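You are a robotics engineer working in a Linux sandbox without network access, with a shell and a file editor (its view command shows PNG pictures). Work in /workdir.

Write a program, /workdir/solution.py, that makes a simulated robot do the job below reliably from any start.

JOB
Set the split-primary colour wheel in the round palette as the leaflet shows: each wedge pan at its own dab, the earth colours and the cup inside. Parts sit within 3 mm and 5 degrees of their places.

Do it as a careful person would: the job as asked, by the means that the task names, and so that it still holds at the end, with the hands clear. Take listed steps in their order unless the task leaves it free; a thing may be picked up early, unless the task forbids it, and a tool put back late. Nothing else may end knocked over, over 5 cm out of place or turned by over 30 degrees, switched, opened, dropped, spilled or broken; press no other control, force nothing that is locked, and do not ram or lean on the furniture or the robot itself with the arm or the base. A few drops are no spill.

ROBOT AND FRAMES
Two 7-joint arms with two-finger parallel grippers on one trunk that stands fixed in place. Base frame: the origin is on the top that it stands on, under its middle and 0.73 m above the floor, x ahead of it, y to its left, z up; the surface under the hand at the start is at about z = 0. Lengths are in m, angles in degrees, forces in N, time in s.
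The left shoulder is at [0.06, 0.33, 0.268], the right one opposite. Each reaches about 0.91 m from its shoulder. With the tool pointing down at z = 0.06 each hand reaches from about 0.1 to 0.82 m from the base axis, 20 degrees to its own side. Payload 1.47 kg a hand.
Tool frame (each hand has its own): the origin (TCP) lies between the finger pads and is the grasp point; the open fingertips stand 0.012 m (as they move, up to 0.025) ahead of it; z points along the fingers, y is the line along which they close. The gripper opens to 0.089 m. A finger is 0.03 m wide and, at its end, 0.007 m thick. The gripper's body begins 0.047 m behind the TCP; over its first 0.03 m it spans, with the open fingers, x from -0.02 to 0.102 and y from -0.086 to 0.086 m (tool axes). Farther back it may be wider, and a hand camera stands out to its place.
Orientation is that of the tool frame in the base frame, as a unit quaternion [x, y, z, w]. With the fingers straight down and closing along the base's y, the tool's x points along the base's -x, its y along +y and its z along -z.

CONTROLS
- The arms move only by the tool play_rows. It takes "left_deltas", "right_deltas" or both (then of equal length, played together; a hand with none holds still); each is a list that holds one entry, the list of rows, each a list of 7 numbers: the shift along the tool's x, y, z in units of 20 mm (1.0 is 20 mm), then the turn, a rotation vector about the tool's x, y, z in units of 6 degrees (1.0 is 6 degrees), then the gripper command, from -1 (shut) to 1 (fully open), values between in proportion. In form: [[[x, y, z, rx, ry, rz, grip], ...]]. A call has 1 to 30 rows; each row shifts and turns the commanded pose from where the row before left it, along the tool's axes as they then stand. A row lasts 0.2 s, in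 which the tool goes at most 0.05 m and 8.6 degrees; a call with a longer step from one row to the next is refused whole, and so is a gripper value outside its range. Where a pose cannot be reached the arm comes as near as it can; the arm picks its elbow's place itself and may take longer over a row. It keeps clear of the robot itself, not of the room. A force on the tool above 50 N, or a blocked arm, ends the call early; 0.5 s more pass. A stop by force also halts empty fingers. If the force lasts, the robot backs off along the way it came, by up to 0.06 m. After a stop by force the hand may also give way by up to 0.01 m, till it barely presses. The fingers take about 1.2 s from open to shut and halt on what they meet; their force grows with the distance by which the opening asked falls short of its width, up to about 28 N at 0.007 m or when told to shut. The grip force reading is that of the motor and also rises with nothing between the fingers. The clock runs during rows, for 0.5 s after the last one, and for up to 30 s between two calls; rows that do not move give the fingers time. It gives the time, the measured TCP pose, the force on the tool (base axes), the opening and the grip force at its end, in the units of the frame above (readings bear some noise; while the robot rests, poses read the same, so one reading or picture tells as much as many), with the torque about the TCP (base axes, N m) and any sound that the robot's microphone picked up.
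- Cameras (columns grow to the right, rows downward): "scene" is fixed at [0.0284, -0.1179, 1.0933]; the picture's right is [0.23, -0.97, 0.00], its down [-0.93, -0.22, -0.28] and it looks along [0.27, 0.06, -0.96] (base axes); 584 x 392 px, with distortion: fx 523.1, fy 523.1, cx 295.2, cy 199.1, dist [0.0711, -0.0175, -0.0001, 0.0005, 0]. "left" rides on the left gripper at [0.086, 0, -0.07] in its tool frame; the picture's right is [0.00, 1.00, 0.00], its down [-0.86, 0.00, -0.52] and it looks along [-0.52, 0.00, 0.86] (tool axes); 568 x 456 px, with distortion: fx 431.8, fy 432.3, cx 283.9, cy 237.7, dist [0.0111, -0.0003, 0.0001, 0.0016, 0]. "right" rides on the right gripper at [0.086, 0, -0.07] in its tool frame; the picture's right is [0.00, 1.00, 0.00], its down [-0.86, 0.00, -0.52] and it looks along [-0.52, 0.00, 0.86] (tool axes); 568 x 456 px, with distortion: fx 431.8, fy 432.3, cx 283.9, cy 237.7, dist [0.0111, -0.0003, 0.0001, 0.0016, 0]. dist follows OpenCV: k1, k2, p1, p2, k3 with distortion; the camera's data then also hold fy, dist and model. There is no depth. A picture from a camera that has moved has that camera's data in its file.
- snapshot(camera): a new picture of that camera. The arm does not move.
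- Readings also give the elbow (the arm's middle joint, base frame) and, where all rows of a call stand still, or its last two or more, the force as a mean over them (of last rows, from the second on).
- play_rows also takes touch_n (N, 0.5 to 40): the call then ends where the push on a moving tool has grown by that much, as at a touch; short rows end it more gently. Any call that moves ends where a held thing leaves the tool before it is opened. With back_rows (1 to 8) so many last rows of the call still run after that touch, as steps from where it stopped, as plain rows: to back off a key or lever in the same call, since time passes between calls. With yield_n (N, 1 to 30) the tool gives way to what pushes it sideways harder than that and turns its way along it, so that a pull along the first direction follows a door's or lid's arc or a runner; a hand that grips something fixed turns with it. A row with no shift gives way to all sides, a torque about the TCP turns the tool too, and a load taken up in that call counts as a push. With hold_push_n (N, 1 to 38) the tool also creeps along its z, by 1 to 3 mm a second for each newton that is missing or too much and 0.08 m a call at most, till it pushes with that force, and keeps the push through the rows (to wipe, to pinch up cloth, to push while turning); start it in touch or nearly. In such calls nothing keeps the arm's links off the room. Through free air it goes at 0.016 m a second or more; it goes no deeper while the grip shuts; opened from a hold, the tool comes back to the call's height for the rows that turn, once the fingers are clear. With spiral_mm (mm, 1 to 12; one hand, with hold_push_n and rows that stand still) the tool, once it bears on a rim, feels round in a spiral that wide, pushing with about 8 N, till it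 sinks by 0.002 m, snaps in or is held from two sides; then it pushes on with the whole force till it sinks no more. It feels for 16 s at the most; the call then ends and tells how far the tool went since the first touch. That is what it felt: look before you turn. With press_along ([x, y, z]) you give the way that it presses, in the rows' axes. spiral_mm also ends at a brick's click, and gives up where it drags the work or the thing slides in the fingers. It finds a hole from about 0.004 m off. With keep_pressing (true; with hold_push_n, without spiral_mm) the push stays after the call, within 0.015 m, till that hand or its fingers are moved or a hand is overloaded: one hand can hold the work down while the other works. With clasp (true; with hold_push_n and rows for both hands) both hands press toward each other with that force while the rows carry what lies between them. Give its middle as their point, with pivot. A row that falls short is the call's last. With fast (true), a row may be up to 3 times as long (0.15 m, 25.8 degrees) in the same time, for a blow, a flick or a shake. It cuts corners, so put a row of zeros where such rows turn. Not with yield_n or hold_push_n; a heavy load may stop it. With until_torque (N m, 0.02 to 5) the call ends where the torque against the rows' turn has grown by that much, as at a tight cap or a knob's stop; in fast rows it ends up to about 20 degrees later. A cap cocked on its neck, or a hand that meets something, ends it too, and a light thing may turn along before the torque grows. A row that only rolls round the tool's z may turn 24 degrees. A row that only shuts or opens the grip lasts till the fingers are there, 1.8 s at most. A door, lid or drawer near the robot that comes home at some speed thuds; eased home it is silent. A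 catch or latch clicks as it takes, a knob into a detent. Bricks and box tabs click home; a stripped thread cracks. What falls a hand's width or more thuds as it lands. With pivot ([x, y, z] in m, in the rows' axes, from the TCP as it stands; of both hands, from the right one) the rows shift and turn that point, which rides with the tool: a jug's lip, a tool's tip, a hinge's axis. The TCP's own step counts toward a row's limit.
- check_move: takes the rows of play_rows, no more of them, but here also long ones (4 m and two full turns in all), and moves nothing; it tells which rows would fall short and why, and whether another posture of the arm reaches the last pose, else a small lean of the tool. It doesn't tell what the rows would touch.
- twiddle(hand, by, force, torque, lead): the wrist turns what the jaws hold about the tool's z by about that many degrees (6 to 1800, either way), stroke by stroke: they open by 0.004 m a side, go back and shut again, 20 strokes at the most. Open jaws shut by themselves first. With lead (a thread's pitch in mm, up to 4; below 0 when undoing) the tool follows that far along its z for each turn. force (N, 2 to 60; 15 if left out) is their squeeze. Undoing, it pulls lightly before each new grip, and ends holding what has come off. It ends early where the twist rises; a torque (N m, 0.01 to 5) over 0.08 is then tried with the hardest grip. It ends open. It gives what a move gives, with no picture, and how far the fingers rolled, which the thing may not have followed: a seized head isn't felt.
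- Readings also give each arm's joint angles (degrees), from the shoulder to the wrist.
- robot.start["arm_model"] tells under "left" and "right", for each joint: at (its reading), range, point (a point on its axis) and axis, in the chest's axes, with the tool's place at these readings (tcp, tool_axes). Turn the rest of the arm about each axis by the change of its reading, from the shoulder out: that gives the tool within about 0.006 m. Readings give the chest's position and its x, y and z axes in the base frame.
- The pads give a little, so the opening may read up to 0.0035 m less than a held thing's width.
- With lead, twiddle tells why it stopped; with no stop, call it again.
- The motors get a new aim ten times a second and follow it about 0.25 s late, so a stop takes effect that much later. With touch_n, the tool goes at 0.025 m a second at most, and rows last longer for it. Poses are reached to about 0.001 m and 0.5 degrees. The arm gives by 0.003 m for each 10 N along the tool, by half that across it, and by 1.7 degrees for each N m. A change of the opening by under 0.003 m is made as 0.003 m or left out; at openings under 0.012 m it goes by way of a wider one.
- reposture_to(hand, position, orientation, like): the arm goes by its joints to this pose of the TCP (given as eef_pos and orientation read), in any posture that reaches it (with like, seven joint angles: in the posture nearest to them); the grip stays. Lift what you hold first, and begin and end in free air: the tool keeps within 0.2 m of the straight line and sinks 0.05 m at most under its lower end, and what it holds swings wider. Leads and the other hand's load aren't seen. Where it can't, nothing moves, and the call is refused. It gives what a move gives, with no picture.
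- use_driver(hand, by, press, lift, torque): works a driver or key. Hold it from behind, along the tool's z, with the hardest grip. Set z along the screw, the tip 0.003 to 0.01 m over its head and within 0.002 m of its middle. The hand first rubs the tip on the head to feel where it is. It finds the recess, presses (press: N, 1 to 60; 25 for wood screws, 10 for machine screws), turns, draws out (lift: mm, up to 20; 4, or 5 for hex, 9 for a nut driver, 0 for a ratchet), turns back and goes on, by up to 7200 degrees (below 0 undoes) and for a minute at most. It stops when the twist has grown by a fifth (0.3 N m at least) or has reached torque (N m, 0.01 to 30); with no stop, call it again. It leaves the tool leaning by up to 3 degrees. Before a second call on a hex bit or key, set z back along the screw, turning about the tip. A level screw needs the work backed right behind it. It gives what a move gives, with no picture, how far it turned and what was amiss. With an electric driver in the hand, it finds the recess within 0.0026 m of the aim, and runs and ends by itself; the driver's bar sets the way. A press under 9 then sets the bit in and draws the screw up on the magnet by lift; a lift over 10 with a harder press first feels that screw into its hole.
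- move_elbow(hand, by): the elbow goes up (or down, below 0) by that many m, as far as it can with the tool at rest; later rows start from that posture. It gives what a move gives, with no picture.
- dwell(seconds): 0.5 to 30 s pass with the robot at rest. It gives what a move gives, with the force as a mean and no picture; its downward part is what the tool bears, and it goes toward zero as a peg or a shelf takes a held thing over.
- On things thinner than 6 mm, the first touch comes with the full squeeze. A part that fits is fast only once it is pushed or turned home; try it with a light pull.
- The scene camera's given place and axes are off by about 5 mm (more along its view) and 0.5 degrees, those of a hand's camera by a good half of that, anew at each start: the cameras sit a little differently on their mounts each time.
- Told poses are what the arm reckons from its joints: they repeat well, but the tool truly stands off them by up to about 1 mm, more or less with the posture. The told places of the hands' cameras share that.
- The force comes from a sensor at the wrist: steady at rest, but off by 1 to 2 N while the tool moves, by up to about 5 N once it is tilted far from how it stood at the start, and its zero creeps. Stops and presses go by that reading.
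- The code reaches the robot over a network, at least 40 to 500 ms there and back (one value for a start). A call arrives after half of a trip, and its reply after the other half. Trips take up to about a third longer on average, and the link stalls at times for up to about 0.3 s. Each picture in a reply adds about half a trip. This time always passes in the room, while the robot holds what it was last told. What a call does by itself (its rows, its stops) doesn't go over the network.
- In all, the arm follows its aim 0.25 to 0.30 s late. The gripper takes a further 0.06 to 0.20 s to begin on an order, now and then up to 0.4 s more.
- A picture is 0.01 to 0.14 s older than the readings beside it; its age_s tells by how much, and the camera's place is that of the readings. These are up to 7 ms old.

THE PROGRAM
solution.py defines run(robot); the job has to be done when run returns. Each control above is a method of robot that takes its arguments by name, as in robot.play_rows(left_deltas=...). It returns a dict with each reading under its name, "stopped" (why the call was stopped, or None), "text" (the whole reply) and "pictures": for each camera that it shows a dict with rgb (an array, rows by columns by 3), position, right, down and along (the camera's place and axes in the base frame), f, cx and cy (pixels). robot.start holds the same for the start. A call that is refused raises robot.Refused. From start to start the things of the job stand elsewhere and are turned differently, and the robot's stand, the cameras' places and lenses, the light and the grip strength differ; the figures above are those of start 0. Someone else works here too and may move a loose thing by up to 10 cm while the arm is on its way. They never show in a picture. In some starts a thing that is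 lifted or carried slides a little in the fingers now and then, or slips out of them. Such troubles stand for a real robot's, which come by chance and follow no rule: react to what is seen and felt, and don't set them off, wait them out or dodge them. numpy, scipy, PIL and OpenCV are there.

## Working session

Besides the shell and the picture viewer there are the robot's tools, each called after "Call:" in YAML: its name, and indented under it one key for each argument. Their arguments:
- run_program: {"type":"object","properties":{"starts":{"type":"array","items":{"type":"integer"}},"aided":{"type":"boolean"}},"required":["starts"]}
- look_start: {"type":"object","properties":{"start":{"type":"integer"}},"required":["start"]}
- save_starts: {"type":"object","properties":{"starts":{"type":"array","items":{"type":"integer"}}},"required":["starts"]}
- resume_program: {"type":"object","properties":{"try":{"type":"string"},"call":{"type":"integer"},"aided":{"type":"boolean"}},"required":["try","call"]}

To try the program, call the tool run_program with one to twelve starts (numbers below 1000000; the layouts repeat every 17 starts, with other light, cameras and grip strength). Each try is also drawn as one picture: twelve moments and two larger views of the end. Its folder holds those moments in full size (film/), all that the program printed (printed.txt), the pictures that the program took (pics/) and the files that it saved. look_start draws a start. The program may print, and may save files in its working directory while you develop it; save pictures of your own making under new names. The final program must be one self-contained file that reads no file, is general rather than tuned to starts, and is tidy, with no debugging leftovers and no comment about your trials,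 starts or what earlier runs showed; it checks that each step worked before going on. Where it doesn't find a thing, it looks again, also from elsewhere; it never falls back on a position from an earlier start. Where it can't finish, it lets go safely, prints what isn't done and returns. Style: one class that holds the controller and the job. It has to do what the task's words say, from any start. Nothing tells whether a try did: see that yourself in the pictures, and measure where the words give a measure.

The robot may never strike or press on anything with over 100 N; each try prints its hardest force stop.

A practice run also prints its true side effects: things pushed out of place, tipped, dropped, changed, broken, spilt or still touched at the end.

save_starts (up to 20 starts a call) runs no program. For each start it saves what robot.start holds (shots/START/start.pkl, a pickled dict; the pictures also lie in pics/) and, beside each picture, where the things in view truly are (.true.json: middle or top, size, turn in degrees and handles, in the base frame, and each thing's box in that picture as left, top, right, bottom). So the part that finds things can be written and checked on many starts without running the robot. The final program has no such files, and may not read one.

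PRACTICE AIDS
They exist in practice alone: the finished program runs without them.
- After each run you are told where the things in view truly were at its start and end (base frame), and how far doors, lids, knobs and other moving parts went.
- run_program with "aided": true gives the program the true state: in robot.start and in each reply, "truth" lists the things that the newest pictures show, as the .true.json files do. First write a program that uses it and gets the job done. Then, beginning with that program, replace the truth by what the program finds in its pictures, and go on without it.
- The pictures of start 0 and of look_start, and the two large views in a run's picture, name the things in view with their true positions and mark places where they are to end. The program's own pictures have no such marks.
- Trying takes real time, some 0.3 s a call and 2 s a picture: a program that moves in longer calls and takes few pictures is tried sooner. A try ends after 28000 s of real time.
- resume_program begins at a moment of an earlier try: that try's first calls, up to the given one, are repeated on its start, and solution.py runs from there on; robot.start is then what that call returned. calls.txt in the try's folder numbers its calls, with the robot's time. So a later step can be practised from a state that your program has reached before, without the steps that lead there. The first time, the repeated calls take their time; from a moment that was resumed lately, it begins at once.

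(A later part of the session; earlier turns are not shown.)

View /workdir/v/a.png

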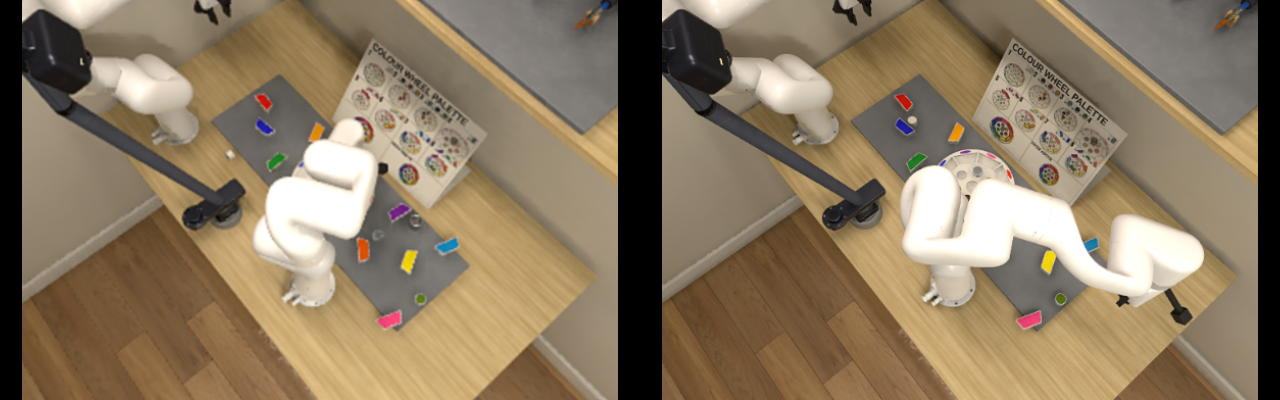

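```bash
cd /workdir; cat src/a_head.py src/c_motion.py
```

```text
"""Sets the split-primary colour wheel into the round palette, in the leaflet's order."""
from types import SimpleNamespace as Record

import cv2
import numpy as np
from scipy.optimize import least_squares, linear_sum_assignment
from scipy.sparse import csr_matrix
from scipy.sparse.csgraph import dijkstra
from scipy.spatial.transform import Rotation

HANDS = ("left", "right")
SIDE, OTHER = {"left": 1, "right": -1}, {"left": "right", "right": "left"}
X, Y, Z = np.eye(3)
DOWN = np.diag([-1.0, 1.0, -1.0])

# The leaflet's steps: name -> (shape, bearing of its place in the palette, paint in percent of the board's grey).
STEPS = {
    "raw umber": ("pan", 210, (66, 46, 24)),
    "red sienna": ("pan", 270, (141, 55, 25)),
    "yellow ochre": ("pan", 330, (183, 135, 53)),
    "cool grey": ("pan", 30, (114, 119, 120)),
    "indigo": ("pan", 90, (35, 43, 79)),
    "sap green": ("pan", 150, (82, 106, 26)),
    "steel cup": ("cup", 0, (55, 55, 52)),
    "permanent rose": ("wedge", 20, (206, 64, 114)),
    "scarlet": ("wedge", 340, (179, 28, 17)),
    "lemon yellow": ("wedge", 220, (202, 187, 10)),
    "gamboge": ("wedge", 260, (220, 148, 8)),
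    "phthalo blue": ("wedge", 140, (15, 109, 153)),
    "ultramarine": ("wedge", 100, (33, 37, 166)),
    "mixed violet": ("wedge", 60, (103, 33, 128)),
    "mixed green": ("wedge", 180, (26, 127, 40)),
    "mixed orange": ("wedge", 300, (207, 87, 18)),
}
BARE, SIDE_LIGHT = (160, 145, 115), 0.55
RING = {"cup": 0.0, "pan": 0.049, "wedge": 0.0945}
BOARD_HALF, BOARD_TOP = np.array([0.14, 0.43]), 0.012
PALETTE_RADIUS, PALETTE_TOP, RECESS_FLOOR, DAB_RING = 0.126, 0.027, 0.020, 0.118

OPEN, SQUEEZE, RELEASE, LET_GO = 0.089, 0.008, 0.006, 0.012
CAMERA = np.array([0.086, 0.0, -0.07])
SIGHT = np.array([-0.39, 0.0, 0.92])
CRUISE, HOVER = 0.058, 0.072
POOR_HOLD = 31
REST = np.radians([0, 0, 0, 90, 0, 90, 0])
# Balls that cover the left arm in the posture REST: link, offset from the shoulder, radius.
ARM_BALLS = np.array([
    (0, 0, 0, -.22, .055), (0, 0, 0, -.17, .055), (0, 0, 0, -.12, .055), (0, 0, 0, -.07, .055),
    (1, 0, 0, 0, .06), (2, 0, -.075, 0, .06), (2, 0, -.04, .075, .06), (2, 0, 0, .14, .055),
    (3, .01, 0, .21, .055), (3, .0525, 0, .293, .055), (3, .0525, .07, .293, .055),
    (4, .12, .04, .34, .055), (4, .19, 0, .37, .05), (5, .26, .01, .37, .045),
    (5, .33, .06, .37, .04), (5, .395, .06, .37, .04), (6, .395, 0, .37, .05),
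    (6, .471, 0, .37, .05), (6, .471, 0, .31, .045)])
# Balls that cover the scene camera's mast.
MAST_BALLS = np.array(
    [(0, 0, .04, .06), (.055, 0, .1, .04), (-.08, 0, .1, .04), (-.11, 0, .8, .09)]
    + [(-.2 * s, 0, .12 + .8 * s, .035) for s in np.linspace(0, 1, 16)])


def unit(v):
    return v / np.maximum(np.linalg.norm(v, axis=-1, keepdims=True), 1e-12)


def length(v):
    return np.linalg.norm(v, axis=-1)


def turn(vector):
    """Rotation matrices from rotation vectors."""
    return Rotation.from_rotvec(vector).as_matrix()


def about(axis, degrees):
    return turn(np.multiply.outer(np.radians(degrees), axis))


def between(first, second):
    """The rotation vector, in base axes, that turns the first frame into the second."""
    return Rotation.from_matrix(second @ np.swapaxes(first, -1, -2)).as_rotvec()


def levelling(up):
    """The least rotation that makes a direction point straight up."""
    return turn(unit(np.cross(up, Z)) * np.arccos(np.clip(up[..., 2:], -1, 1)))


def placed(points, pos, rot):
    """Points of a body, at one pose or at a batch of poses."""
    return points @ np.swapaxes(rot, -1, -2) + np.asarray(pos)[..., None, :]


def nearest(points, others):
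    """Each point's distance from the nearest of some others, as seen from above."""
    return length((points[:, None] - np.array(others))[..., :2]).min(1)


def circle(radius, count):
    return about(Z, np.arange(count) * 360 / count) @ X * radius


def trapezoid(inner, outer, inset):
    """A ninth of the palette's outer ring, with its middle at the origin and x pointing outward."""
    near, far = (np.array([inner, outer]) * np.sin(np.pi / 9) - inset) / np.cos(np.pi / 9)
    return np.array([(inner, -near, 0), (outer, -far, 0), (outer, far, 0), (inner, near, 0)]) - RING["wedge"] * X


def side_normals(outline):
    return unit(np.cross(np.roll(outline, -1, 0) - outline, Z))


def prism_planes(outline, top, bottom):
    """A convex solid as rows of (outward normal, offset)."""
    normals = side_normals(outline)
    return np.vstack([np.c_[normals, (normals * outline).sum(1)], (0, 0, 1, top), (0, 0, -1, -bottom)])


def placed_planes(planes, pos, rot):
    planes = np.asarray(planes, float)
    normals = planes[:, :3] @ rot.T
    return np.c_[normals, planes[:, 3] + normals @ pos]


def distance_to(solids, points):
    """A lower bound on each point's distance from the nearest of some convex solids."""
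    batches = np.array_split(points.reshape(-1, 3).T, 1 + points.size // 30000, axis=1)
    return np.concatenate([np.min([(solid[:, :3] @ batch - solid[:, 3:]).max(0) for solid in solids], 0)
                           for batch in batches]).reshape(points.shape[:-1])


def fingertip(width):
    """How far the fingertips stand ahead of the TCP at this opening."""
    return np.sqrt(0.0547 ** 2 - (0.035 - (OPEN - width) / 2) ** 2) - 0.03


def gripper_balls(width):
    """Balls (x, y, z, radius) that cover the gripper and its camera, in tool axes."""
    finger = [(x, .0035, z, .0037) for x in (-.0118, -.004, .004, .0118) for z in (-.0032, -.011, -.02, -.032)]
    finger += [(0, .0065, -.017, .0065), (0, .007, -.027, .007), (0, .011, -.042, .011),
               (0, .02, -.058, .016), (0, .035, -.076, .018)]
    half = np.array(finger) + (0, width / 2, fingertip(width), 0)
    half = np.vstack([half, (0, .03, -.075, .028), (0, .016, -.11, .04)])
    body = [(0, 0, -.075, .028), (0, 0, -.155, .045), (.093, 0, -.081, .021), (.065, 0, -.1, .015),
            (-.04, 0, -.098, .026)]
    return np.vstack([half, half * (1, -1, 1, 1), body])


def links(arm, joints):
    """Rotation and shift of every link, for a batch of joint angles."""
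    angles = np.atleast_2d(joints) - arm.zero
    rot, shift = [np.tile(np.eye(3), (len(angles), 1, 1))], [np.zeros((len(angles), 3))]
    for j in range(7):
        rot.append(rot[-1] @ turn(angles[:, j, None] * arm.axis[j]))
        shift.append(shift[-1] + (rot[-2] - rot[-1]) @ arm.point[j])
    return np.stack(rot, 1), np.stack(shift, 1)


def forward(arm, joints):
    """Tool pose, joint axes and ball centres, for a batch of joint angles."""
    rot, shift = links(arm, joints)
    return Record(
        pos=rot[:, 7] @ arm.pos + shift[:, 7], rot=rot[:, 7] @ arm.rot,
        axis=np.einsum("njab,jb->nja", rot[:, :7], arm.axis),
        point=np.einsum("njab,jb->nja", rot[:, :7], arm.point) + shift[:, :7],
        balls=np.einsum("njab,jb->nja", rot[:, arm.link], arm.balls) + shift[:, arm.link])


def inverse(arm, joints, pos, rot, steps, free=np.ones(7)):
    """Joint angles for a batch of tool poses by damped least squares, and which poses they reach."""
    for _ in range(steps):
        now = forward(arm, joints)
        error = np.c_[pos - now.pos, between(now.rot, rot)]
        rates = np.concatenate([np.cross(now.axis, now.pos[:, None] - now.point), now.axis], 2) * free[:, None]
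        step = (rates @ np.linalg.solve(rates.swapaxes(1, 2) @ rates + 1e-4 * np.eye(6), error[..., None]))[..., 0]
        joints = joints + step / np.maximum(1, abs(step).max(1, keepdims=True) / 0.5)
        joints[:, 6] = (joints[:, 6] + np.pi) % (2 * np.pi) - np.pi
        joints[:, :6] = np.clip(joints[:, :6], *arm.limits[:, :6])
    return joints, (length(error) < 0.001) & (abs(joints[:, 6]) < arm.limits[1, 6] - 0.1)


def build_arm(start, hand):
    """The arm's model in the base frame, referred to the posture REST."""
    told = start["arm_model"][hand]
    chest, axes = np.array(start["chest position"]), np.array(start["chest axes"])
    arm = Record(zero=np.radians(told["at"]), point=told["point"] @ axes + chest, axis=unit(told["axis"] @ axes),
                 pos=told["tcp"] @ axes + chest, rot=Rotation.from_matrix((told["tool_axes"] @ axes).T).as_matrix(),
                 limits=np.radians(np.add(told["range"], (2, -2))).T, link=ARM_BALLS[:, 0].astype(int))
    arm.balls = arm.point[0] + ARM_BALLS[:, 1:4] * (1, SIDE[hand], 1)
    rest = forward(arm, REST)
    arm.zero, arm.point, arm.axis, arm.pos, arm.rot = REST, rest.point[0], rest.axis[0], rest.pos[0], rest.rot[0]
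    return arm


def ball_gaps(centres, radii, others, other_radii):
    """For each ball of a batch, the gap to the nearest of some other balls."""
    squares = ((centres ** 2).sum(-1)[..., None] + (others ** 2).sum(-1)[..., None, :]
               - 2 * centres @ np.swapaxes(others, -1, -2))
    return (np.sqrt(np.maximum(squares, 0)) - other_radii).min(-1) - radii


class ColourWheel:
    """The controller of the two arms, and the job that they do."""

    def __init__(self, robot):
        self.robot = robot
        self.reading = robot.start
        self.arms = {hand: build_arm(robot.start, hand) for hand in HANDS}
        self.aim = {hand: self.tool(hand) for hand in HANDS}
        self.parked = {hand: self.limb(hand) for hand in HANDS}
        self.opening = {hand: OPEN for hand in HANDS}
        self.mount = {hand: np.zeros(6) for hand in HANDS}
        self.grey = {hand: np.full(3, 110.0) for hand in HANDS}
        self.random = np.random.default_rng(0)
        self.palette = self.board = self.leaflet = self.held = self.active = self.last_place = None
        self.parts, self.failed, self.blocked = [], [], []

    # ---- readings

    def tool(self, hand):
        return (np.array(self.reading[hand + "_eef_pos"]),
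                Rotation.from_quat(self.reading[hand + "_orientation"]).as_matrix())

    def joints(self, hand):
        return np.radians(self.reading[hand + "_joint angles"])

    def width(self, hand):
        return self.reading[hand + "_gripper_width"]

    # ---- free space

    def room(self):
        """Bench, walls, shelf, leaflet, board and palette; until they are found, a tight cell round the robot."""
        bench = np.array([(0, 0, 1.0, 0)])
        if self.board is None:
            shoulder = self.arms["left"].point[0] * (1, 1, 0)
            cell = [[(0, -1, 0, -.15)], [(-1, 0, 0, -.62)], [(-1, 0, 0, -.24), (0, 0, -1, -.76)],
                    [(-.89, 0, .45, -.34), (0, 0, 1, .27)]]
            return [bench] + [placed_planes(solid, shoulder, np.eye(3)) for solid in cell]
        reach, span = BOARD_HALF
        fixed = [[(0, -1, 0, -.675)], [(-1, 0, 0, -.385)], [(-1, 0, 0, -.01), (0, 0, -1, -.76)],
                 [(1, 0, 0, reach), (-1, 0, 0, reach), (0, 1, 0, span), (0, -1, 0, span), (0, 0, 1, BOARD_TOP)]]
        if self.leaflet:
            leaflet = placed_planes(LEAFLET.planes, self.leaflet.pos, self.leaflet.rot)
        else:
            leaflet = placed_planes(LEAFLET.planes + np.outer((-.14, 0, .1, .1), (0, 0, 0, 1)),
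                                    self.board.pos, self.board.rot)
        palette = prism_planes(circle(PALETTE_RADIUS + 0.001, 24), 0, -PALETTE_TOP)
        return ([bench, leaflet, placed_planes(palette, self.palette.pos, np.eye(3))]
                + [placed_planes(solid, self.board.pos, self.board.rot) for solid in fixed])

    def obstacles(self, without=None):
        return self.room() + [placed_planes(part.shape.planes, part.pos, part.rot)
                              for part in self.parts if part is not without and part is not self.held]

    def limb(self, hand):
        """Balls that cover an arm and then its gripper, as they stand."""
        tool = gripper_balls(self.width(hand))
        return np.vstack([np.c_[forward(self.arms[hand], self.joints(hand)).balls[0], ARM_BALLS[:, 4]],
                          np.c_[placed(tool[:, :3], *self.tool(hand)), tool[:, 3]]])

    def tool_gaps(self, balls, pos, rot, without=None):
        """The gap between the tool and everything but the robot, for a batch of poses."""
        return (distance_to(self.obstacles(without), placed(balls[:, :3], pos, rot)) - balls[:, 3]).min(-1)

    def arm_gaps(self, hand, joints, balls):
        """Spare room of each ball, for a batch of postures: the arm's from everything, the tool's from the robot."""
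        arm, other = self.arms[hand], OTHER[hand]
        other = self.parked[other] if other == self.active else self.limb(other)
        now, radii = forward(arm, joints), ARM_BALLS[:, 4]
        rest = np.vstack([MAST_BALLS, other[other[:, 3] > 0.005] + (0, 0, 0, 0.015)])
        tool = placed(balls[:, :3], now.pos, now.rot)
        moving, upper, wrist = arm.link >= 2, arm.link <= 3, arm.link >= 5
        return np.hstack([
            np.minimum(distance_to(self.room(), now.balls[:, moving]) - 0.015,
                       now.balls[:, moving, 2] - 0.055) - radii[moving],
            ball_gaps(now.balls[:, moving], radii[moving], rest[:, :3], rest[:, 3]) - 0.025,
            ball_gaps(now.balls[:, wrist], radii[wrist], now.balls[:, upper], radii[upper]) - 0.008,
            ball_gaps(tool, balls[:, 3], rest[:, :3], rest[:, 3]) - 0.025,
            ball_gaps(tool, balls[:, 3], now.balls[:, upper], radii[upper]) - 0.025,
            ball_gaps(tool, balls[:, 3], now.balls[:, arm.link == 5], radii[arm.link == 5]) - 0.015])

    def postures(self, hand, ways, rot, balls):
        """For straight ways (a batch of point lists), the best posture at the start of each and its cost."""
        arm = self.arms[hand]
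        seeds = np.array([(-swivel, -0.2, swivel, 2.0, *wrist, 0) for swivel in (0, -0.6, 0.6, -1.2, 1.2, -1.7, 1.7)
                          for wrist in ((0, 1.2), (-1.4, 1.2), (1.4, 1.2), (-2.7, -0.9), (2.7, -0.9))])
        owner = np.repeat(np.arange(len(ways)), len(seeds))
        toward = ways[owner, 0] - arm.point[0]
        first = np.tile(seeds, (len(ways), 1))
        first[:, 0] += np.arctan2(toward[:, 1], toward[:, 0]) * arm.axis[0, 2]
        first, good = inverse(arm, first, ways[owner, 0], rot[owner], 22, 1.0 * (np.arange(7) != 2))
        joints, gap = first, self.arm_gaps(hand, first, balls).min(1)
        for k in range(1, ways.shape[1]):
            onward, reached = inverse(arm, joints, ways[owner, k], rot[owner], 5)
            good &= reached & (abs(onward - joints).max(1) < 0.4)
            joints, gap = onward, np.minimum(gap, self.arm_gaps(hand, onward, balls).min(1))
        cost = (0.3 * abs(first[:, 2]) + 0.15 * abs(first[:, 4]) + 0.12 * abs(first - self.joints(hand)).max(1)
                + 40 * np.maximum(0, 0.02 - gap) + 2 * np.maximum(0, 0.7 - first[:, 3]))
        cost = np.where(good & (gap > 0), cost, np.inf).reshape(len(ways), -1)
        return cost.min(1), first.reshape(len(ways), -1, 7)[np.arange(len(ways)), cost.argmin(1)]

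    def choose(self, hand, ways, rot, cost, balls):
        """The cheapest of some ways that the arm can follow, as (index, posture, cost), or None."""
        order = np.argsort(cost)[:np.isfinite(cost).sum()]
        best = None
        for batch in np.split(order, range(24, len(order), 24)):
            if not len(batch) or best and best[2] < cost[batch[0]] + 0.4:
                break
            total, joints = self.postures(hand, ways[batch], rot[batch], balls)
            total += cost[batch]
            k = total.argmin()
            if total[k] < (best[2] if best else np.inf):
                best = batch[k], joints[k], total[k]
        return best

    def travel_gaps(self, hand, joints):
        """Spare room of each ball of the arm, the tool and its load, on a move through free air."""
        balls = gripper_balls(self.width(hand))
        if self.held is not None and hand == self.active:
            corners = placed(self.held.shape.corners, *self.held.in_hand)
            balls = np.vstack([balls, np.c_[corners, np.zeros(len(corners))]])
        now = forward(self.arms[hand], joints)
        centres = placed(balls[:, :3], now.pos, now.rot)
        room = np.minimum(distance_to(self.obstacles(), centres) - 0.008, centres[..., 2] - CRUISE)
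        return np.hstack([room - balls[:, 3], self.arm_gaps(hand, joints, balls)])

    def passable(self, hand, first, last, allowed):
        share = np.linspace(0, 1, 6 + int(abs(last - first) @ (40, 40, 30, 30, 15, 15, 8)))[:, None]
        joints = first + share * (last - first)
        pos = forward(self.arms[hand], joints).pos
        return (length(pos - pos[0] - share * (pos[-1] - pos[0])).max() < 0.17
                and pos[:, 2].min() > min(pos[0, 2], pos[-1, 2]) - 0.04
                and (self.travel_gaps(hand, joints) >= allowed).all())

    def route(self, hand, goal, direct):
        """Postures that lead to the goal along free straight lines in joint space, or None."""
        arm, ends = self.arms[hand], np.array([self.joints(hand), goal])
        at = forward(arm, ends)
        raised = [inverse(arm, ends, at.pos + rise * Z, at.rot, 8)[0] for rise in (0.04, 0.12, 0.25)]
        middle = forward(arm, ends.mean(0))
        raised += [inverse(arm, ends.mean(0), middle.pos + rise * Z, middle.rot, 8)[0] for rise in (0.02, 0.05, 0.12)]
        share, spread = self.random.random((2, 150, 1))
        scattered = ends[0] + share * (goal - ends[0]) + 0.6 * spread * self.random.normal(size=(150, 7))
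        nodes = np.clip(np.vstack(raised + [scattered]), *arm.limits)
        nodes = np.vstack([ends, nodes[self.travel_gaps(hand, nodes).min(1) > 0.002][:60]])
        allowed = np.minimum(0, self.travel_gaps(hand, nodes) - 0.003)
        pos = forward(arm, nodes).pos
        cost = 0.4 + length(nodes[:, None] - nodes) + 4 * length(pos[:, None] - pos)
        if not direct:
            cost[0, 1] = cost[1, 0] = np.inf
        checked = set()
        for _ in range(400):
            onward = dijkstra(cost, indices=1, return_predecessors=True)[1]
            if onward[0] < 0:
                return None
            path = [0]
            while path[-1] != 1:
                a, b = path[-1], onward[path[-1]]
                if (a, b) not in checked and not self.passable(hand, nodes[a], nodes[b], allowed[[a, b]].min(0)):
                    cost[a, b] = cost[b, a] = np.inf
                    break
                checked.add((a, b))
                path.append(b)
            else:
                return nodes[path[1:]]
        return None

    # ---- moves

    def swing(self, hand, joints, pos, rot):
        """Goes by the joints to a pose, in shorter hops where a long one is refused; tells whether it got there."""
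        share = 1
        for _ in range(16):
            like = self.joints(hand) + share * (joints - self.joints(hand))
            at = forward(self.arms[hand], like)
            aim = (pos, rot) if share == 1 else (at.pos[0], at.rot[0])
            try:
                self.reading = self.robot.reposture_to(
                    hand=hand, position=aim[0].tolist(), like=np.degrees(like).tolist(),
                    orientation=Rotation.from_matrix(aim[1]).as_quat().tolist())
            except self.robot.Refused:
                share /= 2
                continue
            self.aim[hand] = self.tool(hand) if self.reading["stopped"] else aim
            if self.reading["stopped"] or share == 1:
                return not self.reading["stopped"]
            share *= 2
        return False

    def travel(self, hand, joints, pos, rot):
        """Goes through free air to a pose, in the given posture; tells whether it got there."""
        for direct in (True, False, False):
            route = self.route(hand, joints, direct)
            if route is None:
                continue
            at = forward(self.arms[hand], route)
            at.pos[-1], at.rot[-1] = pos, rot
            if all(self.swing(hand, *leg) for leg in zip(route, at.pos, at.rot)):
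                return length(self.tool(hand)[0] - pos) < 0.01
            if self.reading["stopped"]:
                break
        return False

    def rows(self, hand, pos, rot, step):
        start, frame = self.aim[hand]
        twist = frame.T @ between(frame, rot)
        count = int(max(length(pos - start) / step, np.degrees(length(twist)) / 6)) + 1
        return [[*((frame @ turn(twist * k / count)).T @ (pos - start) / count / 0.02).tolist(),
                 *(np.degrees(twist) / count / 6).tolist(), float(2 * self.opening[hand] / OPEN - 1)]
                for k in range(count)]

    def move(self, hand, pos, rot=None, step=0.02, **options):
        """Moves the tool along a straight line; tells whether it went all the way."""
        start, frame = self.aim[hand]
        rot = frame if rot is None else rot
        rows = self.rows(hand, pos, rot, max(step, length(pos - start) / 29))
        self.reading = self.robot.play_rows(**{hand + "_deltas": [rows]}, **options)
        stopped = self.reading["stopped"]
        if not stopped:
            self.aim[hand] = pos, rot
        elif "as was asked" in stopped:
            way = unit(pos - start)
            self.aim[hand] = start + way * (way @ (self.tool(hand)[0] - start)), rot
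        else:
            self.aim[hand] = self.tool(hand)
        return not stopped

    def in_reach(self, hand, pos, rot):
        answer = self.robot.check_move(**{hand + "_deltas": [self.rows(hand, pos, rot, 0.02)]})
        return "fall short" not in answer["text"]

    def grip(self, hand, opening):
        self.opening[hand] = float(np.clip(opening, 0, OPEN))
        self.move(hand, self.aim[hand][0])

    def park(self, hand):
        """Takes the hand up over its own end of the bench, its camera facing the middle."""
        yaws, heights = (grid.ravel() for grid in np.meshgrid([90, 60, 120], [0.3, 0.25]))
        rot = about(Z, -SIDE[hand] * yaws) @ DOWN
        pos = self.arms[hand].point[0] * (1, 1, 0) + 0.25 * X + heights[:, None] * Z
        if self.board:
            pos[:, 1] = self.board.pos[1] + SIDE[hand] * 0.51
        best = self.choose(hand, pos[:, None], rot, 0.5 * np.arange(len(pos)), gripper_balls(OPEN))
        if best:
            self.travel(hand, best[1], pos[best[0]], rot[best[0]])
        self.parked[hand] = self.limb(hand)

    def use(self, hand):
        """Gives the bench to this hand."""
        if self.active not in (None, hand):
            self.park(self.active)
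        self.active = hand

    def look(self, hand, target, distance, side=Z):
        """A picture of a point, taken as nearly as may be from the given side; None if it can't be had."""
        self.use(hand)
        if not self.held and self.opening[hand] < OPEN:
            self.grip(hand, OPEN)
        yaw, lean, away = (grid.ravel() for grid in np.meshgrid(
            np.arange(0, 360, 20), [23, 10, 0, -12, -25], [distance, distance + 0.06, distance + 0.15]))
        rot = about(Z, yaw) @ DOWN @ about(Y, lean)
        sight = rot @ SIGHT
        pos = target - rot @ CAMERA - away[:, None] * sight
        cost = 3 * length(sight + unit(side)) + 6 * (away - distance) + abs(lean) / 100
        balls = gripper_balls(self.width(hand))
        line = target - np.linspace(0.07, 0.25, 8)[:, None] * sight[:, None]
        columns = np.vstack([np.c_[arm.balls, ARM_BALLS[:, 4]][arm.link <= 1] for arm in self.arms.values()])
        free = ((self.tool_gaps(balls, pos, rot) > 0.02) & (distance_to(self.room(), line).min(1) > 0.005)
                & (ball_gaps(line, 0.015, columns[:, :3], columns[:, 3]).min(1) > 0)
                & ((placed(balls[:, :3], pos, rot)[..., 2] - balls[:, 3]).min(1) > CRUISE + 0.01))
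        best = self.choose(hand, pos[:, None], rot, np.where(free, cost, np.inf), balls)
        if best and self.travel(hand, best[1], pos[best[0]], rot[best[0]]):
            return self.snap(hand)
        return None
```

```bash
cd /workdir; cat src/e_job.py
```

```text
    # ---- handling

    def place_of(self, name):
        kind, bearing, _ = STEPS[name]
        rot = self.palette.rot @ about(Z, bearing)
        return self.palette.pos + rot @ (RING[kind], 0, RECESS_FLOOR - PALETTE_TOP + SHAPES[kind].height / 2), rot

    def is_seated(self, part):
        pos, rot = self.place_of(part.name)
        twist = np.cross(part.rot[:, 2], Z) if part.shape.is_round else between(rot, part.rot)
        return length(part.pos - pos) < 0.0022 and part.rot[2, 2] > 0 and np.degrees(length(twist)) < 4

    def upward(self, pos, rot, rise):
        """Straight ways that come down to some tool poses without moving along the line on which the jaws close."""
        way = Z - rot[:, :, 1] * rot[:, 2, 1:2]
        return pos[:, None] + np.linspace(1, 0, 3)[:, None] * (way * (rise / way[:, 2])[:, None])[:, None]

    def plan_seating(self, hand, part, in_hand, width):
        """The way down into a part's place for the hand that holds it so, or None."""
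        pos, rot = self.place_of(part.name)
        rot = about(Z, np.arange(0, 360, 15 if part.shape.is_round else 360)) @ rot @ in_hand[1].T
        pos, balls = pos - rot @ in_hand[0], gripper_balls(width + RELEASE)
        gap = self.tool_gaps(balls, pos, rot, part)
        ways = self.upward(pos, rot, HOVER - RECESS_FLOOR)
        best = self.choose(hand, ways, rot, np.where(gap > 0, 300 * np.maximum(0, 0.0025 - gap), np.inf), balls)
        return best and Record(joints=best[1], way=ways[best[0]], rot=rot[best[0]], cost=best[2])

    def setbacks(self, hand, pos, rot):
        """A cost for tool poses like those that have just failed."""
        return sum(6 * (length(pos - spot) < 0.01) * (length(between(frame, rot)) < 0.3)
                   for other, spot, frame in self.failed if other == hand)

    def plan_pick(self, part, aside=False):
        """The best hand and hold for a part: one that takes it to its place, else one that leaves it better placed."""
        if part.shape.is_round and abs(part.rot[2, 2]) < 0.99:
            level = unit(np.cross(Z, part.rot[:, 2]))
            part.rot = np.c_[level, np.cross(part.rot[:, 2], level), part.rot[:, 2]]
        options = [hold for hold in holds(part) if not (aside and hold.final)]
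        rise = HOVER - min(hull(part, 0)[:, 2].min(), PALETTE_TOP)
        best = None
        for final, most in sorted({(hold.final, hold.most) for hold in options}, reverse=True):
            group = [hold for hold in options if (hold.final, hold.most) == (final, most)]
            cost = np.array([hold.cost for hold in group])
            if best and best.cost < cost.min():
                continue
            pos = placed(np.array([hold.pos for hold in group]), part.pos, part.rot)
            rot = part.rot @ np.array([hold.rot for hold in group])
            ways, spares = self.upward(pos, rot, rise), np.array([0.016, 0.009, 0.005])
            shut = self.tool_gaps(gripper_balls((group[0].least + most) / 2), pos, rot, part)
            gaps = np.array([np.minimum(shut, self.tool_gaps(gripper_balls(most + spare), ways, rot[:, None], part).min(1))
                             for spare in spares])
            risk = np.where(gaps > 0.001, 400 * np.maximum(0, 0.005 - gaps), np.inf) + 0.008 / spares[:, None]
            for hand in HANDS:
                total = cost + risk.min(0) + length(part.pos - self.arms[hand].point[0]) + 0.1 * (hand != self.active)
                total += self.setbacks(hand, pos, rot)
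                if final:
                    for side in [0] if part.shape.is_round else [1, -1]:
                        alike = [k for k, hold in enumerate(group) if side * hold.rot[0, 1] >= 0]
                        hold = group[alike[0]]
                        seating = self.plan_seating(hand, part, (-hold.rot.T @ hold.pos, hold.rot.T), most)
                        total[alike] += seating.cost if seating else np.inf
                total[total > (best.cost if best else np.inf)] = np.inf
                found = self.choose(hand, ways, rot, total, gripper_balls(most + 0.016))
                if found and not (best and best.cost < found[2]):
                    k = found[0]
                    best = Record(part=part, hand=hand, hold=group[k], joints=found[1], cost=found[2], way=ways[k],
                                  rot=rot[k], opening=most + spares[risk[:, k].argmin()])
        return best

    def awkwardness(self, hand, spots):
        """How ill some spots on the bench suit this hand for taking a part up."""
        reach = nearest(spots, [self.arms[hand].point[0]])
        posts = nearest(spots, [self.arms[OTHER[hand]].point[0], MAST_BALLS[0, :3]])
        return (15 * np.maximum(0, abs(reach - 0.39) - 0.07) + 20 * np.maximum(0, 0.27 - posts)
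                + 15 * np.maximum(0, 0.14 - distance_to(self.room(), spots * (1, 1, 0) + 0.17 * Z))
                + length(spots - self.palette.pos))

    def plan_shove(self, part):
        """The best hand and way to push a part, with shut fingers, toward where it is easier to take; or None."""
        outline, others = placed(part.shape.edges[:, :3], part.pos, part.rot), self.obstacles(part)
        bottom, top = outline[:, 2].min(), outline[:, 2].max()
        free = [ahead for ahead in circle(1, 16)
                if distance_to(others, outline + 0.004 * Z + np.outer((.02, .04, .06), ahead)[:, None]).min() > 0]
        if not free:
            return None
        index, height, yaw, lean, spin = (grid.ravel() for grid in np.meshgrid(
            range(len(free)), (bottom + 0.004, top - 0.006), range(0, 360, 45), (15, 30, 45), range(0, 360, 45)))
        ahead, balls = np.array(free)[index], gripper_balls(0)
        rot = about(Z, yaw) @ about(Y, lean) @ about(Z, spin) @ DOWN
        centres = placed(balls[:, :3], 0 * Z, rot)
        lift = height - (centres[..., 2] - balls[:, 3]).min(1)
        front = np.where(centres[..., 2] + lift[:, None] < top, np.einsum("nba,na->nb", centres, ahead) + balls[:, 3], -1)
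        leading = front > front.max(1, keepdims=True) - 0.003
        touch = (centres * leading[..., None]).sum(1) / leading.sum(1, keepdims=True)
        behind = ((outline - part.pos) @ ahead.T).min(0) - 0.013
        first = (part.pos + behind[:, None] * ahead - touch) * (1, 1, 0) + lift[:, None] * Z
        ways = np.hstack([self.upward(first, rot, HOVER - height), first[:, None] + ahead[:, None] * [[.03], [.06]]])
        gap = np.minimum(self.tool_gaps(balls, ways[:, :3], rot[:, None]).min(1),
                         self.tool_gaps(balls, ways[:, 3:], rot[:, None], part).min(1))
        cost = np.where(gap > 0.001, 30 * height + lean / 200 + 0.3 / leading.sum(1), np.inf)
        plans = []
        for hand in HANDS:
            total = cost + self.awkwardness(hand, part.pos + 0.05 * ahead) + self.setbacks(hand, ways[:, -1], rot)
            found = self.choose(hand, ways, rot, total, balls)
            if found:
                plans.append(Record(hand=hand, joints=found[1], cost=found[2], way=ways[found[0]], rot=rot[found[0]],
                                    opening=0))
        return min(plans, key=lambda plan: plan.cost, default=None)

    def plan_setting_down(self, up):
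        """The way down to a free, level spot at which the held part's given axis points up, or None."""
        hand, part = self.active, self.held
        spots = placed(np.mgrid[-.24:.27:.03, -.6:.61:.03, 0:1].reshape(3, -1).T, self.board.pos, self.board.rot)
        ground = self.ground(spots[:, None] + circle(0.05, 12))
        spots = (spots + ground[:, :1] * Z)[(np.ptp(ground, axis=1) == 0) & (ground[:, 0] < PALETTE_TOP)]
        space = nearest(spots, [one.pos for one in self.parts + [self.palette] if one is not part] + self.blocked)
        cost = self.awkwardness(hand, spots) + 25 * np.maximum(0, 0.11 - space) + length(spots - self.tool(hand)[0])
        chosen = [k for k in np.argsort(cost) if space[k] > 0.075][:20]
        level = levelling(part.in_hand[1] @ up @ DOWN) @ DOWN
        depth = (placed(part.shape.corners, *part.in_hand) @ level[2]).min()
        rot = np.tile(about(Z, np.arange(0, 360, 20)) @ level, (len(chosen), 1, 1))
        pos = np.repeat(spots[chosen], 18, 0) - rot @ part.in_hand[0] * (1, 1, 0) - depth * Z
        ways = self.upward(pos, rot, HOVER - np.repeat(spots[chosen, 2], 18))
        balls = gripper_balls(min(OPEN, self.width(hand) + LET_GO))
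        free = self.tool_gaps(balls, ways, rot[:, None]).min(1) > 0.001
        best = self.choose(hand, ways, rot, np.where(free, np.repeat(cost[chosen], 18), np.inf), balls)
        return best and Record(joints=best[1], way=ways[best[0]], rot=rot[best[0]])

    def lower(self, hand, pos, step=0.005):
        """Feels its way to a point; gives how far short of it the tool stays, and the force that it met."""
        calm = np.array(self.reading[hand + "_force"])
        for _ in range(3):
            before = self.tool(hand)[0]
            if self.move(hand, pos, step=step, touch_n=5) or "as was asked" not in self.reading["stopped"]:
                break
            if length(self.reading[hand + "_force"] - calm) > 2 or length(self.tool(hand)[0] - before) < 0.001:
                break
            step = min(step, 0.001)
        return length(self.aim[hand][0] - pos), self.reading[hand + "_force"] - calm

    def still_held(self):
        """Whether the part is in the fingers; if it has left them, it is to be looked for under them."""
        if self.held and self.width(self.active) < self.opening[self.active] + 0.003:
            self.held.pos = self.tool(self.active)[0]
            self.forget(self.held)
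            self.held = None
        return self.held is not None

    def rise(self, hand):
        """Lifts the tool, with its load, clear of everything that lies on the bench."""
        pos, rot = self.aim[hand]
        balls = gripper_balls(self.width(hand))
        lowest = (placed(balls[:, :3], pos, rot)[:, 2] - balls[:, 3]).min()
        if self.held:
            lowest = min(lowest, placed(placed(self.held.shape.corners, *self.held.in_hand), pos, rot)[:, 2].min())
        if lowest < HOVER - 0.004:
            self.move(hand, self.upward(pos[None], rot[None], np.array([HOVER - lowest]))[0, 0], step=0.012)

    def approach(self, part, plan):
        """Goes to the start of a planned way and looks whether the part still lies as it did."""
        self.use(plan.hand)
        self.failed.append((plan.hand, plan.way[-1], plan.rot))
        self.grip(plan.hand, plan.opening)
        if not self.travel(plan.hand, plan.joints, plan.way[0], plan.rot):
            return False
        if self.track([self.snap(plan.hand)], part):
            return True
        self.failed.pop()
        self.forget(part)
        return False

    def shove(self, part, plan):
        hand = plan.hand
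        if self.approach(part, plan) and self.in_reach(hand, plan.way[2], plan.rot):
            if self.lower(hand, plan.way[2])[0] < 0.002:
                self.lower(hand, plan.way[-1], 0.004)
            self.rise(hand)
            self.forget(part)

    def pick(self, part, plan):
        """Takes a part up; tells whether it is in the hand."""
        hand, hold = plan.hand, plan.hold
        if not self.approach(part, plan):
            return False
        pos, rot = part.pos + part.rot @ hold.pos, part.rot @ hold.rot
        above = pos + 0.6 * (plan.way[0] - plan.way[-1])
        if not (self.in_reach(hand, pos, rot) and self.move(hand, above, rot, touch_n=8)):
            return False
        if self.lower(hand, pos)[0] < 0.002:
            self.grip(hand, hold.least - SQUEEZE)
            if hold.least - 0.004 < self.width(hand) < hold.most + 0.003:
                tool_pos, tool_rot = self.tool(hand)
                part.in_hand = tool_rot.T @ (part.pos - tool_pos) * (1, 0, 1), hold.rot.T
                self.held = part
                self.rise(hand)
                return self.still_held() and bool(self.failed.pop())
            self.grip(hand, plan.opening)
        self.rise(hand)
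        self.forget(part)
        return False

    def release(self, spare):
        """Lets the held part go where it stands, draws back and sees how it has come to lie."""
        hand, part = self.active, self.held
        pos, rot = self.tool(hand)
        part.pos, part.rot = pos + rot @ part.in_hand[0], rot @ part.in_hand[1]
        self.grip(hand, self.width(hand) + spare)
        self.held = None
        self.rise(hand)
        return part

    def set_down(self, up):
        """Puts the held part on a free spot with the given axis up, or else as it hangs in the hand."""
        hand = self.active
        for _ in range(4):
            if not self.still_held():
                return
            hanging = self.held.in_hand[1].T @ -Z
            plans = (self.plan_setting_down(unit(up + share * (hanging - up))) for share in (0, 0.15, 0.3, 1))
            plan = next(filter(None, plans), None)
            if not plan:
                break
            if self.travel(hand, plan.joints, plan.way[0], plan.rot) and self.still_held():
                if self.lower(hand, plan.way[-1] + 0.004 * Z)[0] < 0.005:
                    self.lower(hand, plan.way[-1] - 0.001 * Z, 0.0015)
                    if self.still_held():
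                        part = self.release(LET_GO)
                        self.forget(part)
                        self.inspect(part.pos)
                self.rise(hand)
            if self.held:
                self.blocked.append(plan.way[-1])
        if self.still_held():
            raise RuntimeError("there is no free spot for the " + self.held.name)

    def seat(self):
        """Carries the held part over its place and lowers it in, guided by the camera and by touch."""
        hand, part = self.active, self.held
        arrived = looked_round = False
        for aside in 0.0015 * np.array([0 * X, 0 * X, X, -X, Y, -Y]):
            if not arrived:
                plan = self.plan_seating(hand, part, part.in_hand, self.width(hand))
                arrived = plan and self.travel(hand, plan.joints, plan.way[0], plan.rot)
            if not (self.still_held() and arrived):
                return
            view = self.snap(hand)
            if not self.still_held():
                return
            self.track_in_hand(view)
            if not (self.track_palette(view) or looked_round):
                view, arrived = self.look(hand, self.palette.pos, 0.36), False
                looked_round = view and self.track_palette(view)
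                continue
            pos, rot = self.place_of(part.name)
            rot = (levelling(part.rot[:, 2]) @ part.rot if part.shape.is_round else rot) @ part.in_hand[1].T
            pos = pos + rot @ (aside - part.in_hand[0])
            if self.tool_gaps(gripper_balls(self.width(hand) + RELEASE), pos, rot) < -0.001:
                return
            if not (self.in_reach(hand, pos, rot) and self.move(hand, pos + (HOVER - RECESS_FLOOR - 0.005) * Z, rot)):
                return
            self.lower(hand, pos + 0.011 * Z)
            for _ in range(3):
                short, force = self.lower(hand, pos - 0.0005 * Z, 0.0015)
                if not self.still_held():
                    return
                if short < 0.0025:
                    return self.confirm(self.release(RELEASE))
                if short > 0.009 or length(force[:2]) < 0.7:
                    break
                nudge = 0.0007 * unit(force * (1, 1, 0))
                pos = pos + nudge
                self.move(hand, self.aim[hand][0] + nudge + 0.001 * Z)
            self.rise(hand)

    def confirm(self, part):
        """Looks whether a part that was just let go sits in its place; if that is in doubt, looks closer."""
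        part.pos, part.rot = self.place_of(part.name)
        if not (self.track([self.snap(self.active)], part) and self.is_seated(part)):
            self.forget(part)
            self.inspect(part.pos)

    def handle(self, part):
        """Takes the work on a part one step on: it goes into its place, or upright, or it is made easier to get at."""
        loose = [one for one in self.parts if one is not part and not self.is_seated(one)]
        loose.sort(key=lambda one: length(one.pos - part.pos))
        on_palette = [one for one in loose if self.ground(one.pos) == PALETTE_TOP]
        candidates = on_palette + [part] + [one for one in loose if length(one.pos - part.pos) < 0.07]
        plan = next(filter(None, (self.plan_pick(one, aside=one is not part) for one in candidates)), None)
        shove = None if plan and plan.cost < POOR_HOLD else self.plan_shove(part)
        if shove:
            self.shove(part, shove)
        elif not plan:
            self.forget(part)
        elif self.pick(plan.part, plan):
            if plan.hold.final:
                self.seat()
            self.rise(plan.hand)
            self.set_down(plan.hold.up)

    # ---- the job

    def named(self, name):
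        return next((part for part in self.parts if part.name == name), None)

    def hunt(self, name):
        """Looks for a missing part: round where a part was last lost, then all over the bench."""
        for stage in range(3):
            if stage == 0 and self.last_place is not None:
                views = self.looks(self.last_place, 0.32, self.all_round(0.4))
            else:
                views = [view for hand in HANDS for view in self.survey(hand, 0.8 + 0.2 * stage)]
                views += self.looks(self.palette.pos, 0.28, self.all_round(0.45))
            if views:
                any(map(self.track_palette, self.best_views(views, self.palette.pos)))
                self.detect(views, on_palette=True)
            if self.named(name):
                break
        return self.named(name)

    def set(self, name):
        self.failed, self.blocked = [], []
        for _ in range(20):
            part = self.named(name) or self.hunt(name)
            if not part:
                raise RuntimeError("the %s is nowhere to be seen" % name)
            if self.is_seated(part):
                return
            self.handle(part)
        raise RuntimeError("the %s would not go into its place" % name)

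    def find_palette(self):
        """Raises and parks both hands and finds the palette roughly; gives the views taken."""
        for hand in HANDS:
            pos = self.aim[hand][0]
            self.move(hand, np.r_[pos[:2], max(pos[2], 0.33)])
        for hand in sorted(HANDS, key=lambda hand: -SIDE[hand] * self.aim[hand][0][1]):
            self.park(hand)
        views = [self.snap(hand) for hand in HANDS]
        ahead = np.mean([arm.point[0] for arm in self.arms.values()], 0) * (1, 1, 0) + 0.3 * X
        for hand, aside in (("right", 0), ("left", 0.25), ("right", -0.25), (None, 0)):
            sightings = list(filter(None, (self.see_palette(view, ahead, 0.45) for view in views)))
            if sightings:
                self.palette = max(sightings, key=lambda found: found.score)
                return views
            if hand:
                views += filter(None, [self.look(hand, ahead + aside * Y, 0.42, Z - 0.4 * X)])
        raise RuntimeError("the palette is nowhere to be seen")

    def take_stock(self):
        """Finds the palette, the leaflet and the parts, and calibrates both hand cameras on the palette."""
        views = self.find_palette()
        for hand in HANDS:
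            self.board = Record(pos=self.palette.pos * (1, 1, 0), rot=levelling(self.palette.rot[:, 2]) @ self.palette.rot)
            sides = np.array([(0, .5, 1), (.7, 0, 1), (0, -.3, 1), (-.2, 0, 1)]) * (1, SIDE[hand], 1)
            views += filter(None, [self.look(hand, self.palette.pos, 0.27, side) for side in sides])
            views += self.survey(hand)
            self.park(hand)
            sightings = [(view, self.see_palette(view, self.palette.pos, 0.03)) for view in views if view.hand == hand]
            sightings = [(view, seen) for view, seen in sightings if seen and seen.seen > 1]
            if len(sightings) < 2:
                raise RuntimeError("the %s camera does not show the palette" % hand)
            self.palette = self.calibrate(sightings)
        views = [self.correct(view) for view in views]
        self.leaflet = self.find_leaflet(views)
        self.detect(views)

    def review(self):
        """Looks the finished wheel over from three sides; parts that aren't where they were put are forgotten."""
        views = self.looks(self.palette.pos + 0.01 * Z, 0.28, self.all_round(0.4))
        if any(map(self.track_palette, views)):
            for part in list(self.parts):
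                if not self.track(views, part):
                    self.forget(part)

    def undone(self):
        return [name for name in STEPS if not (self.named(name) and self.is_seated(self.named(name)))]

    def work(self):
        self.take_stock()
        for _ in range(3):
            for name in STEPS:
                self.set(name)
            self.review()
            if not self.undone():
                return

    def finish(self):
        """Sets down whatever is still held, and takes the hands clear."""
        if self.active:
            if self.still_held():
                self.lower(self.active, self.aim[self.active][0] * (1, 1, 0) + 0.03 * Z)
                self.release(LET_GO)
            self.rise(self.active)
            self.park(self.active)

    def run(self):
        try:
            self.work()
        except (RuntimeError, self.robot.Refused) as trouble:
            print("Stopped:", trouble)
        finally:
            self.finish()
        print("Not done: " + ", ".join(self.undone()) if self.undone() else "The colour wheel is set.")


def run(robot):
    ColourWheel(robot).run()
```

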